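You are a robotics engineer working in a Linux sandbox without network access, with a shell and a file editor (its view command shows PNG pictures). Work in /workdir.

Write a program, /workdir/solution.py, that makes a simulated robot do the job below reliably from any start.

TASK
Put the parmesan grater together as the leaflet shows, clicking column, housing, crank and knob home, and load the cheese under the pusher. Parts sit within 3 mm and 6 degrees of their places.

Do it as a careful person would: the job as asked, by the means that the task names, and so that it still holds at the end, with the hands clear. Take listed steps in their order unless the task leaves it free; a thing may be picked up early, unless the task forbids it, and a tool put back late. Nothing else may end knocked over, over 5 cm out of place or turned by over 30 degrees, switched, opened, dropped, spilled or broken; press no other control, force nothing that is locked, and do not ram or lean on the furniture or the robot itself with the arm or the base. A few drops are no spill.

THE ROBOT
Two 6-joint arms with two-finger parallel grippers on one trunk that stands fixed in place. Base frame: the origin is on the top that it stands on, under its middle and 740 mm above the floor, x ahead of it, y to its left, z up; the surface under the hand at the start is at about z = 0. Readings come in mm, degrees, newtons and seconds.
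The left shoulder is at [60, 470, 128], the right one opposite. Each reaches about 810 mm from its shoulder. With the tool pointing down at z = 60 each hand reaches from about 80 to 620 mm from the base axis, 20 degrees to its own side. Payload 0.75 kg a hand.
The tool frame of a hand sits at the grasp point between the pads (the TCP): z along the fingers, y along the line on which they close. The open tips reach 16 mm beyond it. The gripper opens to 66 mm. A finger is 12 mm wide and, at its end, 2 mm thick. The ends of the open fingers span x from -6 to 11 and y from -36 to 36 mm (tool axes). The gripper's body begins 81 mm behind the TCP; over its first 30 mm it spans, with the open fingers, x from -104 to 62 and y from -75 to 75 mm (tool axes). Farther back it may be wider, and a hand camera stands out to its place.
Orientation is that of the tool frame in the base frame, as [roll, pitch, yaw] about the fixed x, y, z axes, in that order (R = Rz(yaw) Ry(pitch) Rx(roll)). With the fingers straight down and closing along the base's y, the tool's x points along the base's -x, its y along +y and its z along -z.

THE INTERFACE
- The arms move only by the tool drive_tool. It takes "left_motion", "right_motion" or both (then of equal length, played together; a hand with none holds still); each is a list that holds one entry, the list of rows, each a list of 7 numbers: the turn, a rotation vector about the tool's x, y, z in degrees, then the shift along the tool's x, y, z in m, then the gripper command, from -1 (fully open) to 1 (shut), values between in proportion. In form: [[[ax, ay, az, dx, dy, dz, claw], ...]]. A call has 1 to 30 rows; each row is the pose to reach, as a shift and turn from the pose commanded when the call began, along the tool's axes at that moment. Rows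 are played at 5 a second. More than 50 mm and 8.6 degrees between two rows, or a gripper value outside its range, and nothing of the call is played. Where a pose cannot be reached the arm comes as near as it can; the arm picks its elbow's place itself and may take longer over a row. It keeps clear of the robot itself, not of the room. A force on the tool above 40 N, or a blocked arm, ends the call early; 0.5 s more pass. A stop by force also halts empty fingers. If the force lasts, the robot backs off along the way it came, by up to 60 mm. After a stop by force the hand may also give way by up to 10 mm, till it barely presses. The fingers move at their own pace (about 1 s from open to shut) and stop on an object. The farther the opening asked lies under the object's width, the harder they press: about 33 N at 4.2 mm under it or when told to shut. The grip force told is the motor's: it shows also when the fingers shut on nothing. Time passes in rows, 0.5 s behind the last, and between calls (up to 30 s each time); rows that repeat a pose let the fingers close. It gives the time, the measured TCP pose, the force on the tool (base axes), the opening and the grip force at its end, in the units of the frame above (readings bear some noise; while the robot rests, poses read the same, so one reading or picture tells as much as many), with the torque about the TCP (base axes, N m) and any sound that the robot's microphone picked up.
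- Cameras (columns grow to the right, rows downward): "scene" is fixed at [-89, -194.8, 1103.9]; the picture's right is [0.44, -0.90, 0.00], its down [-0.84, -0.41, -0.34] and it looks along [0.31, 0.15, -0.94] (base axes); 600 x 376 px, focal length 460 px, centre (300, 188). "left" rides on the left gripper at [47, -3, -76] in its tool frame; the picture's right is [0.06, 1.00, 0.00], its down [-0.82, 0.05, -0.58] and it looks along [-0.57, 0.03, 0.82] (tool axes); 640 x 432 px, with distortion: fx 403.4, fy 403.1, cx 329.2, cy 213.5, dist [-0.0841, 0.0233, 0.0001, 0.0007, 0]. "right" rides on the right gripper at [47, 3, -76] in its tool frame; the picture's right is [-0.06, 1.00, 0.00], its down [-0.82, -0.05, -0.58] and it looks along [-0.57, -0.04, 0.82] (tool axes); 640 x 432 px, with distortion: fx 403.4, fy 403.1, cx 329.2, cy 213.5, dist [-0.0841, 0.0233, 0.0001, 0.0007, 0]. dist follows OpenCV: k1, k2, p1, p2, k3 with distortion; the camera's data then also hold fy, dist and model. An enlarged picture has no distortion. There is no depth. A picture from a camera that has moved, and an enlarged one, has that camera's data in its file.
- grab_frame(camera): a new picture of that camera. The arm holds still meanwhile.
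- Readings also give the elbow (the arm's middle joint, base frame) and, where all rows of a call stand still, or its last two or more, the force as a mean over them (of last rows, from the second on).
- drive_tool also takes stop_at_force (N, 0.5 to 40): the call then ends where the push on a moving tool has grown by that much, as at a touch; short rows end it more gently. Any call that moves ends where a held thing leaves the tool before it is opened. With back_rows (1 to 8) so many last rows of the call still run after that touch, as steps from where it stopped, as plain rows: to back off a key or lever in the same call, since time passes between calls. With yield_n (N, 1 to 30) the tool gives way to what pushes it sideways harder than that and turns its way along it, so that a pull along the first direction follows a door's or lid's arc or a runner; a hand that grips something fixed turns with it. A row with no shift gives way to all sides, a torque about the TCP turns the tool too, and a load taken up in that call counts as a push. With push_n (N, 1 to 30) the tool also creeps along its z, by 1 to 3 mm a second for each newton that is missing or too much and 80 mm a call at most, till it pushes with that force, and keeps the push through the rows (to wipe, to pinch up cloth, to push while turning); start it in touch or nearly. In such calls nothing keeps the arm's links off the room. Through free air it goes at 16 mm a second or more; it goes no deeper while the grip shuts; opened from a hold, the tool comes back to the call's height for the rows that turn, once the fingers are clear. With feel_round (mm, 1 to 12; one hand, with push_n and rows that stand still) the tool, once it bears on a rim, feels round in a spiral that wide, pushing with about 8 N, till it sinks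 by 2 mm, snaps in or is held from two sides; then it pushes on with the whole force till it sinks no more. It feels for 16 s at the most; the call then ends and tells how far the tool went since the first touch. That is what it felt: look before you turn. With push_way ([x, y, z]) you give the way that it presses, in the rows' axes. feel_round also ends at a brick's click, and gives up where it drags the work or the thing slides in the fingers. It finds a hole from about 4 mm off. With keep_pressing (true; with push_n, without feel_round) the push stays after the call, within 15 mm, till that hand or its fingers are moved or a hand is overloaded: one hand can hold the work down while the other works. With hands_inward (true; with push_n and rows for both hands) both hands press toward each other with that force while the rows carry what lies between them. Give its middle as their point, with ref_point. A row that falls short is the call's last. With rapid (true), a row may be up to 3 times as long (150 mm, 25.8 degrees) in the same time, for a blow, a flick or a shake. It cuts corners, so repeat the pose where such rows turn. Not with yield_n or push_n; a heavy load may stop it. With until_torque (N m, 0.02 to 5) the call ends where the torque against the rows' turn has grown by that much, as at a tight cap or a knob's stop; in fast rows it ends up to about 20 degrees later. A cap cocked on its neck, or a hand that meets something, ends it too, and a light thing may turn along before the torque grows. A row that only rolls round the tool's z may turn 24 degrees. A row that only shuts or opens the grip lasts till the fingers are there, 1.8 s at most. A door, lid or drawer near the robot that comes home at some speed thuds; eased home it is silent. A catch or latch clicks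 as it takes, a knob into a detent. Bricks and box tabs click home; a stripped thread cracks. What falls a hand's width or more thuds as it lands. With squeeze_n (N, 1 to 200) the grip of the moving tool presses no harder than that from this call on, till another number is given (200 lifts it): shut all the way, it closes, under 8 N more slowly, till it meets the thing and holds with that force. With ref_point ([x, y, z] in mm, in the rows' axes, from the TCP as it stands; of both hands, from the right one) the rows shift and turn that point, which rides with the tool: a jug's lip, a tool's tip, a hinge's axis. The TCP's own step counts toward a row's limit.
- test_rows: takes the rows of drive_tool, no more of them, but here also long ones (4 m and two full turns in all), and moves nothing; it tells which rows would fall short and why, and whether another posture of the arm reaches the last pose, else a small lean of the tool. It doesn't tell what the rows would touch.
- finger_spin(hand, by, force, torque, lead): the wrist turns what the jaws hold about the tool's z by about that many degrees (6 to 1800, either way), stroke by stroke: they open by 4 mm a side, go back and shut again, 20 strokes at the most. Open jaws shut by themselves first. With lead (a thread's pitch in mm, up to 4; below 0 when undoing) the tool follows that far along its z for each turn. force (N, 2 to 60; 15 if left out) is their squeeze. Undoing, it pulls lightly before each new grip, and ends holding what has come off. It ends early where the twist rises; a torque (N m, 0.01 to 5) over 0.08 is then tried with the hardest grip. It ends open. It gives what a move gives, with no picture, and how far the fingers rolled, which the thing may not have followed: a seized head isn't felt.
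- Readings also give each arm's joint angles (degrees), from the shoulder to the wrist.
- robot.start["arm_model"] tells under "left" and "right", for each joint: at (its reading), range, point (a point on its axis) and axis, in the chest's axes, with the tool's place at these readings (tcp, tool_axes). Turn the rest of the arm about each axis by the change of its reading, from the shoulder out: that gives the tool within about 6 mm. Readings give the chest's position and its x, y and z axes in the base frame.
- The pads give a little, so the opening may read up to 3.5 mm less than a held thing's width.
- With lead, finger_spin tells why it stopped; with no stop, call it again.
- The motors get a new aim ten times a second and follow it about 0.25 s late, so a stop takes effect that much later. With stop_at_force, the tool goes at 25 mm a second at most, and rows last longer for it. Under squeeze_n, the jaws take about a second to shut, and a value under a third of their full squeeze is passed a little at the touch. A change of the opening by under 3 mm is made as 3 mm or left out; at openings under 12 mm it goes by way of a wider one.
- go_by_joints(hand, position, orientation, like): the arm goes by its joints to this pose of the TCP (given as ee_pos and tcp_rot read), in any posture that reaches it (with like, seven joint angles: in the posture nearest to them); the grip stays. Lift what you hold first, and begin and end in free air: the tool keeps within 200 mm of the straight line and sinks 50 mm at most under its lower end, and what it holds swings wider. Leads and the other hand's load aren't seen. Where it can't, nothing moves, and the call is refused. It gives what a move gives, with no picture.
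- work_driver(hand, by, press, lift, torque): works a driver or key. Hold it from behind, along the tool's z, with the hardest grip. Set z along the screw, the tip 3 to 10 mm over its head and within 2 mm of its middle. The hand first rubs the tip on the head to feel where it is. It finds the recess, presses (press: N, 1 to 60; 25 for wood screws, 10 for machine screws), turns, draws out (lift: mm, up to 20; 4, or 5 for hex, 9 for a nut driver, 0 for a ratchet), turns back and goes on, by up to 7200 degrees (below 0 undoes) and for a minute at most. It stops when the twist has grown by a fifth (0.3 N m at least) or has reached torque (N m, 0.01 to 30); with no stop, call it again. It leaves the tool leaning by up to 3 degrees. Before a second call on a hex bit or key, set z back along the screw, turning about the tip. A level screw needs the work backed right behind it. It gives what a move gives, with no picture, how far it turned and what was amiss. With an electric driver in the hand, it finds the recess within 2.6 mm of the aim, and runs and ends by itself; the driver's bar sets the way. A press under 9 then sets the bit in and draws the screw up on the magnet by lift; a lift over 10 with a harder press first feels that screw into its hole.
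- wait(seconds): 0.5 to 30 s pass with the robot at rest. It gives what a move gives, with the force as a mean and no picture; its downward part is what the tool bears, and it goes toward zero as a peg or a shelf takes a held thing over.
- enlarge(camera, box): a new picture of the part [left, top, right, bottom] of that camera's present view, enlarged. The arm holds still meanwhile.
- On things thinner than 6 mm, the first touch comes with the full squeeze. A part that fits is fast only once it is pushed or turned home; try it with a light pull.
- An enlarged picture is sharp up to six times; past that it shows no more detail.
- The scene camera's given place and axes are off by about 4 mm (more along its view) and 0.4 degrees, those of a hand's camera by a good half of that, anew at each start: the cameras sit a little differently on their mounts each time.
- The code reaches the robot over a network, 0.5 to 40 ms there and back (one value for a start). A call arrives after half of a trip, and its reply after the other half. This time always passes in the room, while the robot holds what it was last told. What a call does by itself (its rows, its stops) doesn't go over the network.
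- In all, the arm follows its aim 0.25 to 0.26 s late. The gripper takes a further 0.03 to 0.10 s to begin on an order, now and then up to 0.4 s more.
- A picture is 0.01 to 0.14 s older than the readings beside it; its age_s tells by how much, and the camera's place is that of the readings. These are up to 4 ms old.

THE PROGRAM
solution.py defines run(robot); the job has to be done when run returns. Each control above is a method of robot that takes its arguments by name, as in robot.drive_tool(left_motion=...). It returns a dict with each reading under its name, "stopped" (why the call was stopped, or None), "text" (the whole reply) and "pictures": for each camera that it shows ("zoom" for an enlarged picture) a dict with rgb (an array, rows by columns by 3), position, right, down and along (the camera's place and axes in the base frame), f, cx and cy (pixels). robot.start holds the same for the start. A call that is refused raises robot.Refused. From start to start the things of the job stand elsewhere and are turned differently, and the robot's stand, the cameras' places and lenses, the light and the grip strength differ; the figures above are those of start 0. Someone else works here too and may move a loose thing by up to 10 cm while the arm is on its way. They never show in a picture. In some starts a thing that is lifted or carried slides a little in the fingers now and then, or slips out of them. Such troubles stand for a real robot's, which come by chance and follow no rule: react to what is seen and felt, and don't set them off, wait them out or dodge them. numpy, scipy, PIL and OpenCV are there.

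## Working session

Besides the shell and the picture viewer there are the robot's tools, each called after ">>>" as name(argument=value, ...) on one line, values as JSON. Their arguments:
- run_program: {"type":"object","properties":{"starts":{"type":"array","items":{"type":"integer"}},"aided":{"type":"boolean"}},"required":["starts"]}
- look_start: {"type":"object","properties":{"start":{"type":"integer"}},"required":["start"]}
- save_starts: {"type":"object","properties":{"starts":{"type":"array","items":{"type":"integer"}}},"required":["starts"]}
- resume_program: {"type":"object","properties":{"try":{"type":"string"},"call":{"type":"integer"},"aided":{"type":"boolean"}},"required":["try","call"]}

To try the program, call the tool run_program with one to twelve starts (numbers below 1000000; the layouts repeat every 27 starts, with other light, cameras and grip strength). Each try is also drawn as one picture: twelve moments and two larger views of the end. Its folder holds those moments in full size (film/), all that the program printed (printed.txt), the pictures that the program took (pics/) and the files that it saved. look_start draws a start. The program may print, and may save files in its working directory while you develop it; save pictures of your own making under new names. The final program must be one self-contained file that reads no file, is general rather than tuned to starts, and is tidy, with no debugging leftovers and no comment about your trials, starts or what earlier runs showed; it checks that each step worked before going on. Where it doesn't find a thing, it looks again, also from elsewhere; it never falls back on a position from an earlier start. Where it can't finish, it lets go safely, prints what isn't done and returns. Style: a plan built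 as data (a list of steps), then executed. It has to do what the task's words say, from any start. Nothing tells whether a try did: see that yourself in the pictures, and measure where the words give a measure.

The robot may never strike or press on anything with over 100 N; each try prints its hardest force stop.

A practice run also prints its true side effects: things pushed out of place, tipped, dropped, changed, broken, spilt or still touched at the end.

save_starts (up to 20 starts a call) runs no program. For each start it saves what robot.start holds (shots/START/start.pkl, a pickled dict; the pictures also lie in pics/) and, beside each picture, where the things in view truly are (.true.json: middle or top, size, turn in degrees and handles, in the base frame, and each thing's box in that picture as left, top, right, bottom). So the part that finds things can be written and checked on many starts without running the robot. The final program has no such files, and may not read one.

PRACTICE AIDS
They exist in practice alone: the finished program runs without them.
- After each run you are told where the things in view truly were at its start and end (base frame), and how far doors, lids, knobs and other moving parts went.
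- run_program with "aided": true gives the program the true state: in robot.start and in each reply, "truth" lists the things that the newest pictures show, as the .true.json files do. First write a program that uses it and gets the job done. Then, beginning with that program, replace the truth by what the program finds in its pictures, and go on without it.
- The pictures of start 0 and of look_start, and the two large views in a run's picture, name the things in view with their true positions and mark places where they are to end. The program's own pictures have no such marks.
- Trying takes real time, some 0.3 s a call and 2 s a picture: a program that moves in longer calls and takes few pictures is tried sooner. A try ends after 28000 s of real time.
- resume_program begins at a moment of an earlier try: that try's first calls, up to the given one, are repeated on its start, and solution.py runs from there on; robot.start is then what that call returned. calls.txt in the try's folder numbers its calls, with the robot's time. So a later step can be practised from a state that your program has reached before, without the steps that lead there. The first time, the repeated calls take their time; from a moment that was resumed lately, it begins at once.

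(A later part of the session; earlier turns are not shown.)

```bash
cd /workdir && wc -l src/*.py dev/trace.py && cat src/a_kin.py src/b_shape.py src/c_parts.py
```

```text
   155 src/a_kin.py
   154 src/b_shape.py
   111 src/c_parts.py
   144 src/d_view.py
   228 src/e_belief.py
   261 src/f_search.py
   229 src/g_room.py
   306 src/h_arms.py
   317 src/i_looks.py
   551 src/j_work.py
    69 dev/trace.py
  2525 total
import copy
import itertools
import math
import re
from collections import namedtuple
from functools import cached_property, lru_cache

import cv2
import numpy as np
from scipy.spatial.transform import Rotation

# ----------------------------------------------------------------------------------------------
# Poses (4 x 4, millimetres and degrees) and the arms' kinematics
# ----------------------------------------------------------------------------------------------
X, Y, Z = np.eye(3)
SIDE = {"left": 1.0, "right": -1.0}
OTHER = {"left": "right", "right": "left"}
UPPER_ARM, FOREARM, HAND_LENGTH = np.array([59.55, 0.0, 300.0]), 300.0, 199.8
JOINT_LOW = np.array([-175.0, -104.0, 2.0, -175.0, -105.0, -175.0])
JOINT_HIGH = np.array([175.0, 70.0, 178.0, 175.0, 126.0, 175.0])


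def unit(v):
    v = np.asarray(v, float)
    return v / np.maximum(np.linalg.norm(v, axis=-1, keepdims=True), 1e-12)


def norm(v):
    return float(np.linalg.norm(v))


def turn(vector):
    """Rotation matrix of a rotation vector in degrees."""
    return cv2.Rodrigues(np.radians(np.asarray(vector, float)))[0]


def turn_vector(matrix):
    return Rotation.from_matrix(matrix[:3, :3]).as_rotvec(degrees=True)


def pose(rotation=None, at=(0, 0, 0)):
    result = np.eye(4)
    if rotation is not None:
        result[:3, :3] = rotation
    result[:3, 3] = at
    return result


def shift(*vector):
    return pose(None, np.ravel(vector))


def spin(vector):
    return pose(turn(vector))


def inverse(t):
    return pose(t[:3, :3].T, -t[:3, :3].T @ t[:3, 3])


def apply(t, points):
    return np.asarray(points, float) @ t[:3, :3].T + t[:3, 3]


def angle_between(a, b):
    return math.degrees(math.acos(max(-1.0, min(1.0, float(np.dot(unit(a), unit(b)))))))


def gap(a, b, point=(0, 0, 0)):
    """Distance (at a point of the body) and angle between two poses."""
    cosine = (np.sum(a[:3, :3] * b[:3, :3]) - 1) / 2
    return norm(apply(a, point) - apply(b, point)), math.degrees(math.acos(max(-1, min(1, cosine))))


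def blend(a, b, share):
    step = turn_vector(a[:3, :3].T @ b[:3, :3])
    return pose(a[:3, :3] @ turn(step * share), a[:3, 3] + share * (b[:3, 3] - a[:3, 3]))


def frame(z, y, at=(0, 0, 0)):
    """The pose with this z axis whose y axis lies nearest to y."""
    z = unit(z)
    x = unit(np.cross(y, z))
    return pose(np.column_stack([x, np.cross(z, x), z]), at)


def adjoint(t):
    """Maps a small shift and turn given in the frame t to the frame that t is given in."""
    result = np.kron(np.eye(2), t[:3, :3])
    result[:3, 3:] = np.radians(np.cross(t[:3, 3], t[:3, :3].T)).T
    return result


def about_y(degrees):
    c, s = math.cos(math.radians(degrees)), math.sin(math.radians(degrees))
    return np.array([[c, 0, s], [0, 1, 0], [-s, 0, c]])


def about_z(degrees):
    c, s = math.cos(math.radians(degrees)), math.sin(math.radians(degrees))
    return np.array([[c, -s, 0], [s, c, 0], [0, 0, 1]])


def shoulder(hand):
    return np.array([60.0, 470.0 * SIDE[hand], 128.0])


def arm_chain(hand, q):
    """Elbow, wrist, tool pose and the six joint axes at joint angles q."""
    sign = -SIDE[hand]
    waist = about_z(sign * q[0])
    fore = waist @ about_y(q[1] + q[2])
    rolled = fore @ about_z(sign * q[3])
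    tool = rolled @ about_y(q[4]) @ about_z(sign * q[5])
    elbow = shoulder(hand) + waist @ about_y(q[1]) @ UPPER_ARM
    wrist = elbow + FOREARM * fore[:, 2]
    axes = np.array([sign * Z, waist[:, 1], waist[:, 1], sign * fore[:, 2], rolled[:, 1],
                     sign * tool[:, 2]])
    return elbow, wrist, pose(tool, wrist + HAND_LENGTH * tool[:, 2]), axes


def tool_pose(hand, q):
    return arm_chain(hand, q)[2]


def jacobian(hand, q):
    """Shift (mm) and turn (degrees) of the tool, in base axes, for a degree of each joint."""
    elbow, wrist, tool, axes = arm_chain(hand, q)
    pivots = np.array([shoulder(hand), shoulder(hand), elbow, wrist, wrist, wrist])
    return np.vstack([np.radians(np.cross(axes, tool[:3, 3] - pivots)).T, axes.T])


def postures(hand, tool, margin=3.0):
    """All joint angles, elbow up, that reach the tool pose with this margin to the joints' ends."""
    sign = -SIDE[hand]
    reach = tool[:3, 3] - HAND_LENGTH * tool[:3, 2] - shoulder(hand)
    upper, span = norm(UPPER_ARM), norm(reach)
    bend = (span ** 2 - upper ** 2 - FOREARM ** 2) / (2 * upper * FOREARM)
    if not -0.95 < bend < 0.985:
        return []
    bend = math.acos(bend)
    lean = (math.atan2(math.hypot(reach[0], reach[1]), reach[2])
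            - math.atan2(FOREARM * math.sin(bend), upper + FOREARM * math.cos(bend)))
    crook = math.atan2(UPPER_ARM[0], UPPER_ARM[2])
    yaw, q2, q3 = np.degrees([math.atan2(reach[1], reach[0]), lean - crook, bend + crook])
    m = (about_z(yaw) @ about_y(q2 + q3)).T @ tool[:3, :3]
    found = []
    for flip in (1, -1):
        q4 = math.atan2(flip * m[1, 2], flip * m[0, 2])
        q5 = flip * math.acos(max(-1.0, min(1.0, m[2, 2])))
        q6 = math.atan2(flip * m[2, 1], -flip * m[2, 0])
        q = np.array([sign * yaw, q2, q3, *np.degrees([sign * q4, q5, sign * q6])])
        if np.all(q > JOINT_LOW + margin) and np.all(q < JOINT_HIGH - margin):
            found.append(q)
    return found


# ----------------------------------------------------------------------------------------------
# Shapes: solids lofted through rings, and the edges of them that an eye sees
# ----------------------------------------------------------------------------------------------
def oblong(half_x, half_y, z, corner=0.0, steps=6):
    """A level ring: a rectangle, with rounded corners if a radius is given."""
    points = []
    for quarter, (sx, sy) in enumerate([(1, 1), (-1, 1), (-1, -1), (1, -1)]):
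        for a in (quarter + np.linspace(0, 1, steps + 1 if corner else 1)) * math.pi / 2:
            points.append([sx * (half_x - corner) + corner * math.cos(a),
                           sy * (half_y - corner) + corner * math.sin(a), z])
    return np.array(points)


def circles(*profile, sides=40):
    a = np.arange(sides) * 2 * math.pi / sides
    return [np.column_stack([r * np.cos(a), r * np.sin(a), np.full(sides, z)]) for r, z in profile]


def squares(*profile):
    return [oblong(half, half, z) for half, z in profile]


def loft(rings, place=np.eye(4), soft=(), tube=False):
    """Quads through the rings (up the outside, down the inside); soft rings show no crease."""
    hard = [i not in soft for i in range(len(rings))]
    if not tube:
        rings = [0 * rings[0] + rings[0].mean(0), *rings, 0 * rings[-1] + rings[-1].mean(0)]
        hard = [False, *hard, False]
    v = apply(place, np.array(rings))
    beside, above = np.roll(v, -1, 1), np.roll(v, -1, 0)
    across = np.roll(above, -1, 1)
    normals = unit(np.cross(across - v, above - beside))
    bands, rims = (slice(None), slice(None)) if tube else (slice(0, -1), slice(1, -1))
    quads = np.stack([v, beside, across, above], 2)[bands].reshape(-1, 4, 3)
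    round_edges = np.stack([v, beside, normals, np.roll(normals, 1, 0)], 2)[rims]
    long_edges = np.stack([v, above, normals, np.roll(normals, 1, 1)], 2)[bands]
    hard = np.concatenate([np.repeat(hard[rims], v.shape[1]), np.ones(len(quads), bool)])
    return quads, np.concatenate([round_edges, long_edges]).reshape(-1, 4, 3), hard


def slab(half_x, half_y, corner, low, high, edge, steps=6):
    """A plate with rounded corners and edges."""
    arc = [(edge * (1 - math.sin(a)), edge * (1 - math.cos(a))) for a in np.radians([0, 30, 60, 90])]
    profile = [(inset, low + rise) for inset, rise in arc]
    profile += [(inset, high - rise) for inset, rise in arc[::-1]]
    return loft([oblong(half_x - inset, half_y - inset, z, corner - inset, steps)
                 for inset, z in profile], soft=range(8))


def block(x0, x1, y0, y1, z0, z1):
    return loft([oblong((x1 - x0) / 2, (y1 - y0) / 2, z) for z in (z0, z1)],
                shift((x0 + x1) / 2, (y0 + y1) / 2, 0))


def sphere_points(count):
    i = np.arange(count) + 0.5
    z, a = 1 - 2 * i / count, math.pi * (1 + 5 ** 0.5) * i
    return np.column_stack([np.sqrt(1 - z * z) * np.cos(a), np.sqrt(1 - z * z) * np.sin(a), z])


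def thin(count, most):
    """Indices of at most so many items, evenly spread."""
    return np.linspace(0, count - 1, min(count, most)).astype(int)


class Shape:
    """A union of lofts with points sampled along its edges."""

    DIRECTIONS = sphere_points(300).astype(np.float32)

    def __init__(self, *lofts, spacing=1.5):
        self.quads, edges, hard = (np.concatenate(item) for item in zip(*lofts))
        q = self.quads
        self.normals = unit(np.cross(q[:, 2] - q[:, 0], q[:, 3] - q[:, 1]))
        self.levels = np.sum(self.normals * q.mean(1), 1)
        self.corners = np.unique(q.reshape(-1, 3).round(3), axis=0)
        self.middle = (self.corners.min(0) + self.corners.max(0)) / 2
        self.radius = np.linalg.norm(self.corners - self.middle, axis=1).max()
        bend = np.sum(edges[:, 2] * edges[:, 3], 1)
        lengths = np.linalg.norm(edges[:, 1] - edges[:, 0], axis=1) * (bend < 0.99995)
        ends = np.cumsum(lengths)
        run = np.arange(spacing / 2, ends[-1], spacing)
        i = np.searchsorted(ends, run)
        share = ((ends[i] - run) / lengths[i])[:, None]
        self.points = edges[i, 0] * share + edges[i, 1] * (1 - share)
        self.tangents = unit(edges[i, 1] - edges[i, 0])
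        self.faces = edges[i, 2:]
        self.face_levels = np.einsum("nkj,nj->nk", self.faces, self.points)
        self.creased = hard[i] & (bend[i] < 0.88)

    def hides(self, eye, points, depth=0.15):
        """Which points lie behind this shape, seen from the eye (all in the shape's frame)."""
        hidden = np.zeros(len(points), bool)
        rays = points - eye
        near = np.linalg.norm(np.cross(unit(rays), self.middle - eye), axis=1) < self.radius
        if near.any():
            front = self.normals @ eye > self.levels
            q = (self.quads[front] - eye).astype(np.float32)
            walls, rays = np.cross(q, np.roll(q, -1, 1)), rays[near].astype(np.float32)
            behind = points[near] @ self.normals[front].T < self.levels[front] - depth
            for k in range(4):
                behind &= rays @ walls[:, k].T <= 0
            hidden[near] = behind.any(1)
        return hidden

    def edges(self, eye, most):
        """Visible edge points, their normals across the line of sight, and which are outline."""
        facing = self.faces @ eye > self.face_levels
        outline = facing[:, 0] != facing[:, 1]
        i = np.flatnonzero(outline | (self.creased & facing[:, 0]))
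        i = i[thin(len(i), most)]
        i = i[~self.hides(eye, self.points[i])]
        across = unit(np.cross(self.tangents[i], self.points[i] - eye))
        flip = np.where(np.sum(across * self.faces[i].sum(1), 1) < 0, -1.0, 1.0)
        return self.points[i], across * flip[:, None], outline[i]

    @lru_cache(maxsize=None)
    def skin(self, spacing):
        """Points all over the surface, about so far apart."""
        points = [self.points]
        for a, b, c, d in self.quads:
            u = np.linspace(0, 1, 2 + int(max(norm(b - a), norm(c - d)) / spacing))[:, None, None]
            v = np.linspace(0, 1, 2 + int(norm(d - a) / spacing))[:, None]
            points.append(((a + u * (b - a)) * (1 - v) + (d + u * (c - d)) * v).reshape(-1, 3))
        points = np.vstack(points)
        return points[np.unique(np.round(points / spacing), axis=0, return_index=True)[1]]

    @cached_property
    def spots(self):
        """Random points on the faces, and the faces' normals."""
        q, random = self.quads, np.random.default_rng(0)
        areas = np.linalg.norm(np.cross(q[:, 2] - q[:, 0], q[:, 3] - q[:, 1]), axis=1)
        i = random.choice(len(q), 400, p=areas / areas.sum())
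        return np.einsum("nk,nkj->nj", random.dirichlet([0.7] * 4, 400), q[i]), self.normals[i]

    def face_points(self, eye):
        points, normals = self.spots
        points = points[np.sum(unit(eye - points) * normals, 1) > 0.15]
        return points[~self.hides(eye, points)]

    @cached_property
    def templates(self):
        """For each direction of view: edge points, their normals, points on it and beside it."""
        result = []
        for direction in self.DIRECTIONS:
            eye = self.middle + (250 + self.radius) * direction
            points, across, outline = self.edges(eye, 130)
            beside = (points + 4 * across)[outline]
            beside = beside[~self.hides(eye, 3 * beside - 2 * eye)]
            result.append([group[np.linspace(0, len(group) - 1, 44).astype(int)].T for group in
                           (points, across, np.vstack([self.face_points(eye), points[:1]]), beside)])
        return np.array(result, np.float32)


# ----------------------------------------------------------------------------------------------
# The things. Each part goes into its place along its own -z, its origin first.
# ----------------------------------------------------------------------------------------------
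AXIS_HEIGHT, CRANK_ARM = 48.0, 62.0
RING_X, SOCKET_X, PLATE_TOP = -44.2, 42.4, 18.0
BARREL = shift(0, 0, AXIS_HEIGHT) @ spin(90 * Y)
SHAPES = {
    "base": Shape(
        slab(115, 60, 31, 1, PLATE_TOP, 3, steps=4),
        loft(circles((36.5, 18), (36.5, 23), (34, 23), (34, 18)), shift(RING_X, 0, 0), tube=True),
        loft([oblong(21, 25, 18), oblong(21, 25, 38.2), oblong(17, 21, 38.2), oblong(17, 21, 18)],
             shift(SOCKET_X, 0, 0), tube=True)),
    "bowl": Shape(loft(circles((31, 0), (32.5, 8), (44, 26), (48, 46), (47.5, 47), (45.5, 47),
                               (41.3, 27), (27, 4.7), sides=48), soft=(1, 2, 3, 4, 6))),
    "column": Shape(loft([oblong(15, 19, 0), oblong(15, 19, 66), oblong(11, 14, 66),
                          oblong(11, 14, 80), oblong(9, 12, 82)])),
    "housing": Shape(
        loft([oblong(12.5, 15.5, 17), oblong(12.5, 15.5, 0), oblong(16, 19, 0), oblong(16, 19, 27)],
             soft=(3,)),
        loft(circles((29, -34), (29, 34), (8.5, 34), (8.5, 30), (26, 30), (26, -34)), BARREL,
             soft=(4,), tube=True),
        loft(squares((20.5, 67), (20.5, 118), (17.5, 118), (17.5, 67)), soft=(0, 3), tube=True)),
    "drum": Shape(loft(circles((5.8, 0), (7.8, 2.5), (7.8, 20), (22.4, 20), (24, 22), (24, 82.4),
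                               (26.7, 82.4), (26.7, 104), (21.3, 104), (21.3, 44)), soft=(9,))),
    "crank": Shape(
        loft(circles((8.7, 15), (8.7, 0), (13, 0), (13, 18), (11.8, 20), sides=32)),
        loft(circles((9, 0), (9, 8.8), (5, 8.8), (5, 25), (3.5, 27), sides=24),
             shift(CRANK_ARM, 0, 0)),
        block(9, 58, -7.5, 7.5, 0, 8.3), spacing=1.0),
    "knob": Shape(loft(circles((6.5, 18), (6.5, 0), (11.5, 0), (11.3, 18), (12.2, 23.6), (11.5, 30),
                               (8, 33), sides=32), soft=(3, 4, 5)), spacing=1.0),
    "hopper": Shape(loft(squares((24.5, 0), (24.5, 16), (21.3, 16), (30, 32), (26.5, 32),
                                 (17.6, 16), (17.6, 12), (22, 12), (22, 0)), tube=True)),
    "cheese": Shape(loft(squares((15.25, 0.25), (15.25, 30.75))), spacing=1.0),
    "pusher": Shape(loft(squares((16.5, 0), (16.5, 53))), slab(21, 21, 4.5, 52.3, 66, 3.8, steps=4)),
    "wide board": Shape(slab(110, 135, 14, 0, 12, 1.5), block(-50, -32, 63, 89, 12, 24), spacing=3.0),
    "small board": Shape(slab(100, 135, 14, 0, 12, 1.5), spacing=3.0),
    "leaflet": Shape(loft([oblong(210, 161, -1), oblong(210, 161, 1)],
                          shift(0, -3, 132.5) @ spin(55 * X)), spacing=3.0),
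}
COLOURS = {"base": "red", "bowl": "pale", "column": "red", "housing": "pale", "drum": "steel",
           "crank": "glossy black", "knob": "red", "hopper": "red", "cheese": "dull yellow",
           "pusher": "pale", "wide board": "wood", "small board": "wood", "leaflet": "pale"}
LANDMARKS = ("base", "wide board", "small board", "leaflet")

# Where the leaflet puts each part, in the base's frame.
HOUSING = shift(SOCKET_X, 0, 84)
PLACES = {
    "base": np.eye(4), "bowl": shift(RING_X, 0, PLATE_TOP), "column": shift(SOCKET_X, 0, PLATE_TOP),
    "housing": HOUSING, "drum": HOUSING @ BARREL @ shift(0, 0, 48) @ spin(180 * Y),
    "crank": HOUSING @ BARREL @ shift(0, 0, 35), "knob": HOUSING @ BARREL @ shift(CRANK_ARM, 0, 44),
    "hopper": HOUSING @ shift(0, 0, 106), "cheese": HOUSING @ shift(0, 0, 71.5),
    "pusher": HOUSING @ shift(0, 0, 102.5)}

# The turns that leave a part as it is.
ROUND = 24
FOLDS = {"base": 1, "bowl": ROUND, "column": 2, "housing": 1, "drum": ROUND, "crank": 1,
         "knob": ROUND, "hopper": 4, "cheese": 4, "pusher": 4}
TWINS = {name: [spin(360 * k / folds * Z) for k in range(folds)] for name, folds in FOLDS.items()}
TWINS["cheese"] = [shift(0, 0, 15.5) @ pose(matrix) @ shift(0, 0, -15.5)
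                   for matrix in Rotation.create_group("O").as_matrix()]


def twin_nearest(name, where, reference):
    """Of the poses that are the same for this part, the one turned most like the reference."""
    if FOLDS[name] == ROUND:
        return frame(where[:3, 2], reference[:3, 1], where[:3, 3])
    return min((where @ twin for twin in TWINS[name]), key=lambda t: gap(t, reference)[1])


# Where a part can be pinched: the point between the pads, the line they close on, the width.
PINCHES = {
    "bowl": [((45.0, 0, 37), side * unit([1, 0, -0.2]), 3) for side in (1, -1)],
    "column": [((0, 0, z), line, width) for z in (55, 42) for line, width in ((X, 30), (Y, 38))],
    "housing": [((0, 0, z), side * line, width) for side in (1, -1) for z, line, width in
                ((101, X, 41), (101, Y, 41), (48, Y, 58), (9, X, 32), (9, Y, 38))],
    "drum": [((0, 0, 95), Y, 53), ((0, 0, 60), Y, 48), ((0, 0, 36), Y, 48)],
    "crank": [((0, 0, z), side * about_z(a) @ Y, 26) for side in (1, -1)
              for a, z in ((-40, 14.5), (0, 14.5), (40, 14.5), (90, 18.5))]
    + [((30, 0, 8), side * Y, 15) for side in (1, -1)],
    "knob": [((0, 0, 24), Y, 24), ((0, 0, 12), Y, 23)],
    "hopper": [((0, 0, 29), Y, 60), ((0, 0, 8), Y, 49)]
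    + [((25.5, 0, 27.5), side * unit([1, 0, -0.55]), 3) for side in (1, -1)],
    "cheese": [((0, 0, 28.5), Y, 31), ((0, 0, 33), Y, 31), ((9, 0, 31), Y, 31), ((-9, 0, 31), Y, 31)],
    "pusher": [((0, 0, 58), Y, 42), ((0, 0, 20), Y, 33)],
}
# A part's own directions that may point up when it is put down.
RESTS = {"bowl": [Z], "column": [Z, X, Y], "housing": [Z, X, -X, Y, -Y], "drum": [X],
         "crank": [Z, Y, -Y, unit([0, 1, -0.5]), unit([0, -1, -0.5]), unit([0, 1, 1]), unit([0, -1, 1])],
         "knob": [Z, X], "hopper": [Z, unit([1, 0, 0.17])], "cheese": [Z], "pusher": [Z, X]}

# The middle of the pads, in the tool frame.
PAD = np.array([2.0, 0.0, 7.0])
# A finger, section by section in the tool frame: z, x from, x to, and y from, y to beyond the pad.
FINGER = np.array([(-73, -22, 22, 5, 28), (-46, -27, 27, 5, 28), (-30, -20, 20, 4, 22),
                   (16, -3, 8, 0, 2)], float)
# The gripper's rail, motor, bracket, camera and wrist: x from, x to, y from, y to, z from, z to.
GRIPPER_BODY = np.array([(-19, 21, -75, 75, -97, -73), (-39, 10, -22, 22, -131, -97),
                         (-117, -39, -24, 24, -137, -95), (21, 64, -16, 16, -110, -68),
                         (-40, 40, -40, 40, -200, -131)], float)


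@lru_cache(maxsize=None)
def gripper_shape(opening):
    """The gripper, a little oversize, to tell what it hides."""
    fingers = [loft([oblong((x1 - x0) / 2 + 1, (y1 - y0) / 2 + 1, z + np.sign(z))
                     + [(x0 + x1) / 2, side * (opening + y0 + y1) / 2, 0]
                     for z, x0, x1, y0, y1 in FINGER]) for side in (1, -1)]
    return Shape(*fingers, *(block(*box) for box in GRIPPER_BODY), spacing=10.0)
```

```bash
cd /workdir && cat src/j_work.py | head -420
```

```text
# ----------------------------------------------------------------------------------------------
# Taking parts, turning them over and putting them down
# ----------------------------------------------------------------------------------------------
ON_PADS = shift(PAD)
# How far a part may have moved between the pads: as a rule, after a slide, after a knock.
SLIPS = [spread([1.2, 0.6, 1.2], [1, 2, 1]), spread([5, 1, 5], [4, 14, 4]),
         spread([7, 2.5, 7], [8, 35, 8])]
# A put-down between two grips: how poor it is, the hold to take and the tool's pose to let go in.
Regrip = namedtuple("Regrip", "cost hold tool")


class Hands(Eyes):
    """Grips and releases parts, checking each by the opening and by the hand's camera."""

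    def __init__(self, robot):
        super().__init__(robot)
        self.taken_at = {}  # the tool's pose in which each hand took what it holds
        self.engaged = {}  # the part that a hand's fingers are round

    def grip(self, name, hold, squeeze=200):
        """Closes a hand on a part, looking on the way that it still is where it was."""
        hand, grasp = hold.hand, inverse(self.where(name)) @ hold.tool
        self.jaws[hand] = min(OPEN, hold.width + GAPES[name])
        self.travel(hand, self.room(hand).joints(hold.tool @ shift(0, 0, -STANDOFF)))
        self.engaged[hand] = name
        for back, slack in ((22, [2, 1.2, 4]), (0, [1.2, 0.8, 1.5]), (0, [2, 1.8, 2.2])):
            self.confirm(hand, name)
            self.settle(hand, self.where(name) @ grasp @ shift(0, 0, -back), ON_PADS, spread(slack, 2))
        self.set_jaws(hand, 0.0, squeeze)
        LOG("grip", name, hand, "opening", self.stances[hand].opening, hold.width, self.stances[hand].q.round())  # DEV
        if not max(1.5, hold.width - 5) < self.stances[hand].opening < hold.width + 5:
            raise Mishap(f"the fingers did not close on the {name} as meant")

    def confirm(self, hand, name):
        view = self.snap(hand)
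        self.take_bearings(view)
        for doubt in (0.5, 2.5):
            self.belief.doubt(name, spread(doubt, doubt))
            if self.track(view, name) is not False:
                return
        raise Mishap(f"the {name} is no longer where it was")

    def take(self, name, hold, squeeze):
        self.park(OTHER[hold.hand])
        pinch = inverse(self.where(name)) @ hold.tool @ ON_PADS
        self.grip(name, hold, squeeze)
        self.taken_at[hold.hand] = self.where(hold.hand)
        held = inverse(self.where(hold.hand)) @ self.where(name)
        self.belief.put(name, shift(-(held @ pinch)[1, 3] * Y) @ held, np.zeros(6), hold.hand)

    def lift(self, hand):
        """Lifts the held part by the clearest way."""
        room, tool = self.room(hand), self.where(hand)

        def worth(way):
            qs, strain = room.strain([shift(length * way) @ tool for length in (12, 26, FAR)])
            if strain == math.inf:
                return -math.inf
            return 10 * way[2] + sum(min(room.clearance(q, self.stances[hand].opening), 6) for q in qs)

        ways = [Z] + [about_z(yaw) @ about_y(lean) @ Z for lean in (30, 60) for yaw in range(0, 360, 45)]
        self.slide(hand, shift(FAR * max(ways, key=worth)) @ tool)
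        self.check_grip(hand)

    def check_grip(self, hand):
        """Measures how the held part sits in the fingers, and returns the view taken for it."""
        name, view = self.held(hand), self.snap(hand)
        pads, results = inverse(self.belief.mean[name]) @ ON_PADS, []
        for slip in SLIPS:
            trial = self.belief.copy()
            trial.doubt(name, slip, pads)
            seen, trial = tracked_in(trial, view, name)
            if seen:
                results.append((trial.support(view, name)[0] - 0.05 * len(results), trial))
        if not results or self.stances[hand].opening < 1.5:
            raise Mishap(f"the {name} is not to be seen in the fingers")
        self.belief = max(results, key=lambda result: result[0])[1]
        GRIP(self, view, name, pads, results)  # DEV
        return view

    def let_go(self, hand):
        """Opens the fingers, without leaving them spread against anything, and draws them back."""
        name = self.engaged[hand]
        if self.held(hand):
            self.belief.put(name, self.where(name), spread(2, 3))
        if self.jaws[hand] == 0:
            self.relax(hand)
            self.set_jaws(hand, self.stances[hand].opening + GAPES[name] + 0.5)
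            if name == "cheese" or self.stances[hand].opening < self.jaws[hand] - 2:
                LOG("narrow", name, self.stances[hand].opening, self.jaws[hand])  # DEV
                self.set_jaws(hand, max(self.stances[hand].opening - 3.5, 8))
        del self.engaged[hand]
        self.slide(hand, self.where(hand) @ shift(0, 0, -STANDOFF))

    def put_down(self, hand, tool):
        """Lowers the held part to a pose of the tool, or until it rests, and lets go of it."""
        above, tip = shift(25 * Z) @ tool, pose(tool[:3, :3].T, PAD)
        if gap(self.where(hand), above)[0] > 50 or gap(self.where(hand), above)[1] > 10:
            self.travel(hand, self.room(hand).joints(shift(FAR * Z) @ tool))
        self.slide(hand, above)
        self.feed(hand, shift(-2.5 * Z) @ tool, tip, 3, pace=4.5)
        self.let_go(hand)

    def free_spots(self, name, room):
        """Level spots with space round them for a part, the nearest first."""
        rim = circles((0.75 * SHAPES[name].radius + 6, 0), sides=12)[0]
        cells, spots = room.cells[room.cells[:, 2] < 150], []
        for spot in SPOTS[within(SPOTS, np.array([[130, -500], [500, 420]]))]:
            levels = room.floor(spot + rim)
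            space = np.linalg.norm((cells - spot)[:, :2], axis=1).min() - SHAPES[name].radius
            if np.ptp(levels) == 0 and space > 20:
                spots.append((norm(spot - self.middle(name)) - 3 * min(space, 70), [*spot[:2], levels[0]]))
        return [spot for _, spot in sorted(spots)]

    def plan_regrip(self, name, onward):
        """The best way found to take a part and put it down; onward rates the pose it is left in."""
        where, shape, attitudes = self.where(name), SHAPES[name], []
        for room in self.rooms(name).values():
            for grasp in grasps(name):
                hold = room.best_hold(name, where, grasp, 12.0)
                for twin, up in itertools.product(TWINS[name], RESTS[name] if hold.hand else []):
                    tool = twin @ grasp.tool
                    if up @ tool[:3, 2] < -0.2 and abs(up @ tool[:3, 1]) < 0.75:
                        doubt = hold.cost + 6 * abs(up @ tool[:3, 1]) + 2 * up @ tool[:3, 2] - up[2]
                        attitudes.append((math.exp(-doubt / 2), hold, pose(upright(up)), tool))
        rooms = self.rooms(name, lifted=True)
        spots, best = self.free_spots(name, rooms["right"]), Regrip(math.inf, None, None)
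        if not attitudes or not spots:
            return best
        odds, rated = np.array([attitude[0] for attitude in attitudes]), 0
        for i in RANDOM.choice(len(odds), 1500, p=odds / odds.sum()):
            _, hold, rest, tool = attitudes[i]
            spot = spots[int(len(spots) * RANDOM.uniform() ** 2)]
            middle, lowest = apply(rest, shape.middle), apply(rest, shape.corners)[:, 2].min()
            there = (shift(spot) @ spin(RANDOM.uniform(0, 360) * Z)
                     @ shift(-middle[0], -middle[1], -lowest) @ rest)
            cost = hold.cost + norm(spot - self.middle(name)) / 200
            cost += rooms[hold.hand].hold(name, there @ tool, hold.width,
                                          limit=min(best.cost - cost, 7)).cost
            if cost < best.cost:
                best = cheapest([best, Regrip(cost + onward(there, best.cost - cost), hold, there @ tool)])
                rated += 1
                if rated == 50:
                    break
        return best

    def regrip(self, name, plan, squeeze):
        hand = plan.hold.hand
        there = plan.tool @ inverse(plan.hold.tool) @ self.where(name)
        LOG("regrip", name, hand, plan.cost, there[:3, 3].round(), "up", there[2, :3])  # DEV
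        self.take(name, plan.hold, squeeze)
        self.lift(hand)
        hold = self.room(hand).hold(name, there @ inverse(self.belief.mean[name]), plan.hold.width)
        self.put_down(hand, hold.tool if hold.cost < math.inf else plan.tool)


# ----------------------------------------------------------------------------------------------
# Fitting the parts
# ----------------------------------------------------------------------------------------------
# A step of the leaflet. hands: those that may do it; mate: the part that it goes on; depth: how far
# it goes in (mm); lead: from how far before that it is lined up; push: the most force (N) that takes
# it home; braced: the other hand holds the drum against the push; drop: how high over its place it
# is let go.
Step = namedtuple("Step", "part hands mate depth lead push braced drop squeeze",
                  defaults=(25, 3, False, 0, 200))
CLICK = 48  # the push of a part that clicks home
ATTEMPTS, TIME_LIMIT = 9, 3600


class Fitter(Hands):
    """Carries out the leaflet's steps, and tries again when one goes wrong."""

    def __init__(self, robot):
        super().__init__(robot)
        self.done = set()  # the parts that have been seen or heard to be in their places
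        self.clicks_before = 0
        self.hand = "left"  # the hand that does the present step

    def place(self, step):
        """The pose in which a part belongs, reckoned from the part that it goes on."""
        base = self.where("base")
        mate = twin_nearest(step.mate, self.where(step.mate), base @ PLACES[step.mate])
        place = mate @ inverse(PLACES[step.mate]) @ PLACES[step.part]
        return pose((base @ PLACES[step.part])[:3, :3], place[:3, 3]) if step.braced else place

    def misfit(self, step):
        """How far a part is from its place: to the side and along its axis (mm), and in degrees."""
        place = self.place(step)
        where = twin_nearest(step.part, self.where(step.part), place)
        offset = (inverse(place) @ where)[:3, 3]
        return norm(offset[:2]), offset[2], gap(where, place)[1]

    def started(self, step):
        """Whether a part is some way into its place."""
        aside, height, angle = self.misfit(step)
        return aside < 4 and -8 < height < step.depth + step.drop - 4 and angle < 9

    def fitting_hold(self, step, grasp, room):
        seat = self.place(step) @ shift(0, 0, step.drop)
        return room.best_hold(step.part, seat, grasp, way_out=(step.depth + step.lead) * seat[:3, 2])

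    def planner(self, step, absent=None):
        """A function that gives the best hold, on a part at a pose, with which it can be fitted."""
        rooms = {lifted: self.rooms(step.part, lifted, absent) for lifted in (False, True)}
        usable = [(grasp.cost + self.fitting_hold(step, grasp, rooms[True][hand]).cost, hand, grasp)
                  for hand in step.hands for grasp in grasps(step.part)]
        usable.sort(key=lambda option: option[0])

        def best_hold(where, limit=math.inf, elsewhere=False):
            best = NO_HOLD
            for cost, hand, grasp in usable:
                spare = min(limit, best.cost) - cost
                if spare > 0:
                    hold = rooms[elsewhere][hand].best_hold(step.part, where, grasp, spare)
                    best = cheapest([best, hold._replace(cost=hold.cost + cost)])
            return best

        return best_hold

    def choose(self, step):
        """The best hold for a step; and, if that is better, a regrip or a part to set aside first."""
        name, where, best_hold = step.part, self.where(step.part), self.planner(step)
        hold = best_hold(where)
        if hold.cost < 6 or (hold.hand and self.started(step)):
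            return hold, None, None
        plan = self.plan_regrip(name, lambda there, limit: min(
            best_hold(there, min(limit, 20), True).cost, 30 - 8 * there[2, 2]))
        options = [(hold.cost, None, None), (plan.cost + 2, plan, None)]
        for other in self.loose():
            distance = min(norm((self.middle(other) - point)[:2])
                           for point in (self.middle(name), self.place(step)[:3, 3]))
            if other != name and distance < 170:
                cost = self.planner(step, other)(where).cost + 4
                options.append((min(cost, 40 + distance), None, other))
        return hold, *cheapest(options)[1:]

    def set_aside(self, name, step):
        """Moves a part away from where a step's part lies and from where that goes."""
        own = STEPS[name]
        points = np.array([self.middle(step.part), self.place(step)[:3, 3]])[:, :2]
        self.locate(name, own.hands[0])
        plan = self.plan_regrip(name, lambda there, limit: 4 * (1 - there[2, 2]) + 20 * ramp(
            np.linalg.norm(points - there[:2, 3], axis=1).min(), 190, 100))
        if not plan.hold:
            raise Mishap(f"the {name} is in the way of the {step.part}")
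        self.regrip(name, plan, own.squeeze)

    def fetch(self, step):
        """Gets a part into a hand in a grip that it can be fitted with."""
        for _ in range(4):
            self.locate(step.part, step.hands[0])
            if self.started(step) and step.push != CLICK and self.sits(step):
                return
            hold, plan, obstacle = self.choose(step)
            LOG("hold", step.part, hold.hand, hold.cost, hold.tool[:3, 2] if hold.hand else "", obstacle)  # DEV
            if obstacle:
                self.set_aside(obstacle, step)
            elif plan:
                self.regrip(step.part, plan, step.squeeze)
            elif hold.hand:
                self.hand = hold.hand
                self.take(step.part, hold, step.squeeze)
                if not self.started(step):
                    self.lift(hold.hand)
                return
            else:
                raise Mishap(f"there is no way to take hold of the {step.part}")
        raise Mishap(f"the {step.part} does not come to lie as it should")

    def post_watcher(self, step):
        """Brings the other hand's camera to where it sees the part go in from the side."""
        watcher, mouth = OTHER[self.hand], apply(self.place(step), (step.depth + step.drop) * Z)
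        own = (self.where(self.hand) @ self.belief.mean[self.hand, "mount"])[:3, 3] - mouth
        try:
            self.go_to_view(watcher, [mouth], (220, 320), (20, 50), lambda camera, q: norm(
                np.cross(unit(own), unit(camera[:3, 3] - mouth))))
        except Mishap:
            return None
        return watcher

    def watch(self, step, watcher):
        """Measures a held part against the grater."""
        self.belief.doubt("base", spread([0.4, 0.4, 0], [0, 0, 0.15]))
        seen = self.track_grater(self.check_grip(self.hand))
        if watcher:
            view = self.snap(watcher, apply(self.place(step), (step.depth + step.drop + 20) * Z), 80)
            seen += self.track_grater(view)
            self.track(view, step.part)
        if seen < 0:
            raise Mishap(f"the {step.mate} is not where it was")

    def brace(self, hand):
        """Takes hold of the drum's collar and holds the drum home."""
        room, hold = self.room(hand), NO_HOLD
        for grasp in grasps("drum"):
            option = room.best_hold("drum", self.where("drum"), grasp, hold.cost - grasp.cost, way_out=0 * Z)
            hold = cheapest([hold, option._replace(cost=option.cost + grasp.cost)])
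        if not hold.hand:
            raise Mishap("there is no way to hold the drum")
        self.grip("drum", hold)
        tip = inverse(self.where(hand)) @ self.where("drum")
        out = self.misfit(STEPS["drum"])[1]
        if out > 1.2 and "crank" not in self.fitted():
            self.feed(hand, self.where("drum") @ shift(0, 0, -out - 1) @ inverse(tip), tip, 3)
            self.belief.put("drum", inverse(self.where("base")) @ self.where(hand) @ tip,
                            spread(0.5, 0.5), "base")
        self.belief.doubt("drum", spread(0.6, 0.5))
        if "crank" in self.fitted():
            self.belief.doubt("crank", spread(0.6, [0.5, 0.5, 2]), np.eye(4))

    def clicked(self):
        return self.clicks > self.clicks_before

    def insert(self, step):
        """Lines the held part up with its place and takes it home; tells whether that worked."""
        name, hand, other = step.part, self.hand, OTHER[self.hand]
        twin = inverse(self.where(name)) @ twin_nearest(name, self.where(name), self.place(step))
        brace = other if step.braced else None

        def at(height):
            tip = self.belief.mean[name] @ twin
            return self.place(step) @ shift(0, 0, step.drop + height) @ inverse(tip), tip

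        if self.started(step):
            if brace:
                self.brace(brace)
        else:
            watcher = self.post_watcher(step)
            self.watch(step, watcher)
            if brace:
                self.brace(brace)
                watcher = None
                self.watch(step, watcher)
            self.settle(hand, *at(step.depth + 15), spread([2, 2, 4], 1.5))
            self.watch(step, watcher)
            for height in (11, 7):
                if self.miss(hand, *at(step.depth + height))[2] < -1:
                    self.nudge(hand, *at(step.depth + height), spread([3, 3, 1], 1.5))
            self.watch(step, None)
            self.settle(hand, *at(step.depth + 3.5), IN_LINE)
        try:
            short = self.feed(hand, *at(3.5), 9, brace, pace=5 if step.depth > 50 else 3.5)
            if short < 3 and not self.clicked():
                self.feed(hand, *at(-10 if step.push == CLICK else -2.5 if step.push else 0),
                          step.push, brace)
        except Mishap:
            short = math.inf
        if step.push or short >= 3:
            self.relax(*self.engaged)
        LOG("inserted", name, np.array(self.misfit(step)), short, self.clicked())  # DEV
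        (out, tip), clear = at(step.depth + 12), at(step.depth + step.lead)[0]
        if step.drop and short < 3:
            self.check_grip(hand)
            if self.started(step):
                return True
        elif self.clicked() if step.push == CLICK else short < 3:
            return True
        if self.stances[hand].opening < 1.5:
            raise Mishap(f"the {name} has slipped from the fingers")
        if self.feed(hand, out, tip @ spin(180 * X), 6, pace=6) > 10:
            return True
        self.slide(hand, clear)
        if brace:
            self.let_go(brace)
        self.check_grip(hand)
        return False

    def bring(self, step):
        """Carries the held part to just before its place."""
        name, hand = step.part, self.hand
        grasp = Grasp(inverse(self.belief.mean[name]), self.stances[hand].opening, 0)
        hold = self.fitting_hold(step, grasp, self.rooms(name, lifted=True)[hand])
        LOG("fit", name, hold.cost, "pad", apply(grasp[0], PAD), "z", grasp[0][:3, 2], "y", grasp[0][:3, 1])  # DEV
        if not hold.hand:
            raise Mishap(f"the {name} cannot be fitted as it is held")
        before = shift((step.depth + step.lead) * self.place(step)[:3, 2]) @ hold.tool
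        self.travel(hand, self.room(hand).joints(before))

    def fit(self, step):
        """Puts the held part into its place and lets go."""
        name, hand = step.part, self.hand
        for _ in range(3):
            if not self.started(step):
                self.bring(step)
            if self.insert(step):
                break
        else:
            raise Mishap(f"the {name} does not go in")
        if step.braced:
            self.let_go(OTHER[hand])
            self.belief.doubt("drum", spread(0.7, 0.7))
        if name == "knob":
            self.plumb_crank()
        self.attach(name, shift(-step.drop * Z) @ self.where(name))
        self.let_go(hand)
        if step.braced:
            self.belief.doubt("crank", spread(0.7, [1, 1, 4]), np.eye(4))

    def attach(self, name, where):
        self.belief.put(name, inverse(self.where("base")) @ where, spread(1.5, 2), "base")

    def plumb_crank(self):
        """Swings the crank by its knob until it hangs straight down."""
        axle = self.where("base") @ PLACES["crank"]
        down, aside, _ = (inverse(axle) @ self.where("knob"))[:3, 3]
        swing = axle @ spin(-math.degrees(math.atan2(aside, down)) * Z) @ inverse(axle)
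        LOG("plumb", aside)  # DEV
        self.settle(self.hand, swing @ self.where(self.hand), ON_PADS, spread(0.8, 1.5), tries=3)
        self.attach("crank", swing @ self.where("crank"))

    def sits(self, step):
        aside, height, angle = self.misfit(step)
        LOG("sits", step.part, aside, height, angle)  # DEV
        return aside < 3.5 and abs(height) < 3 and angle < 5.5

    def seen_seated(self, step):
        """Looks whether a part that has been let go sits in its place."""
        name, hand, seen, self.views = step.part, self.hand, False, []
```

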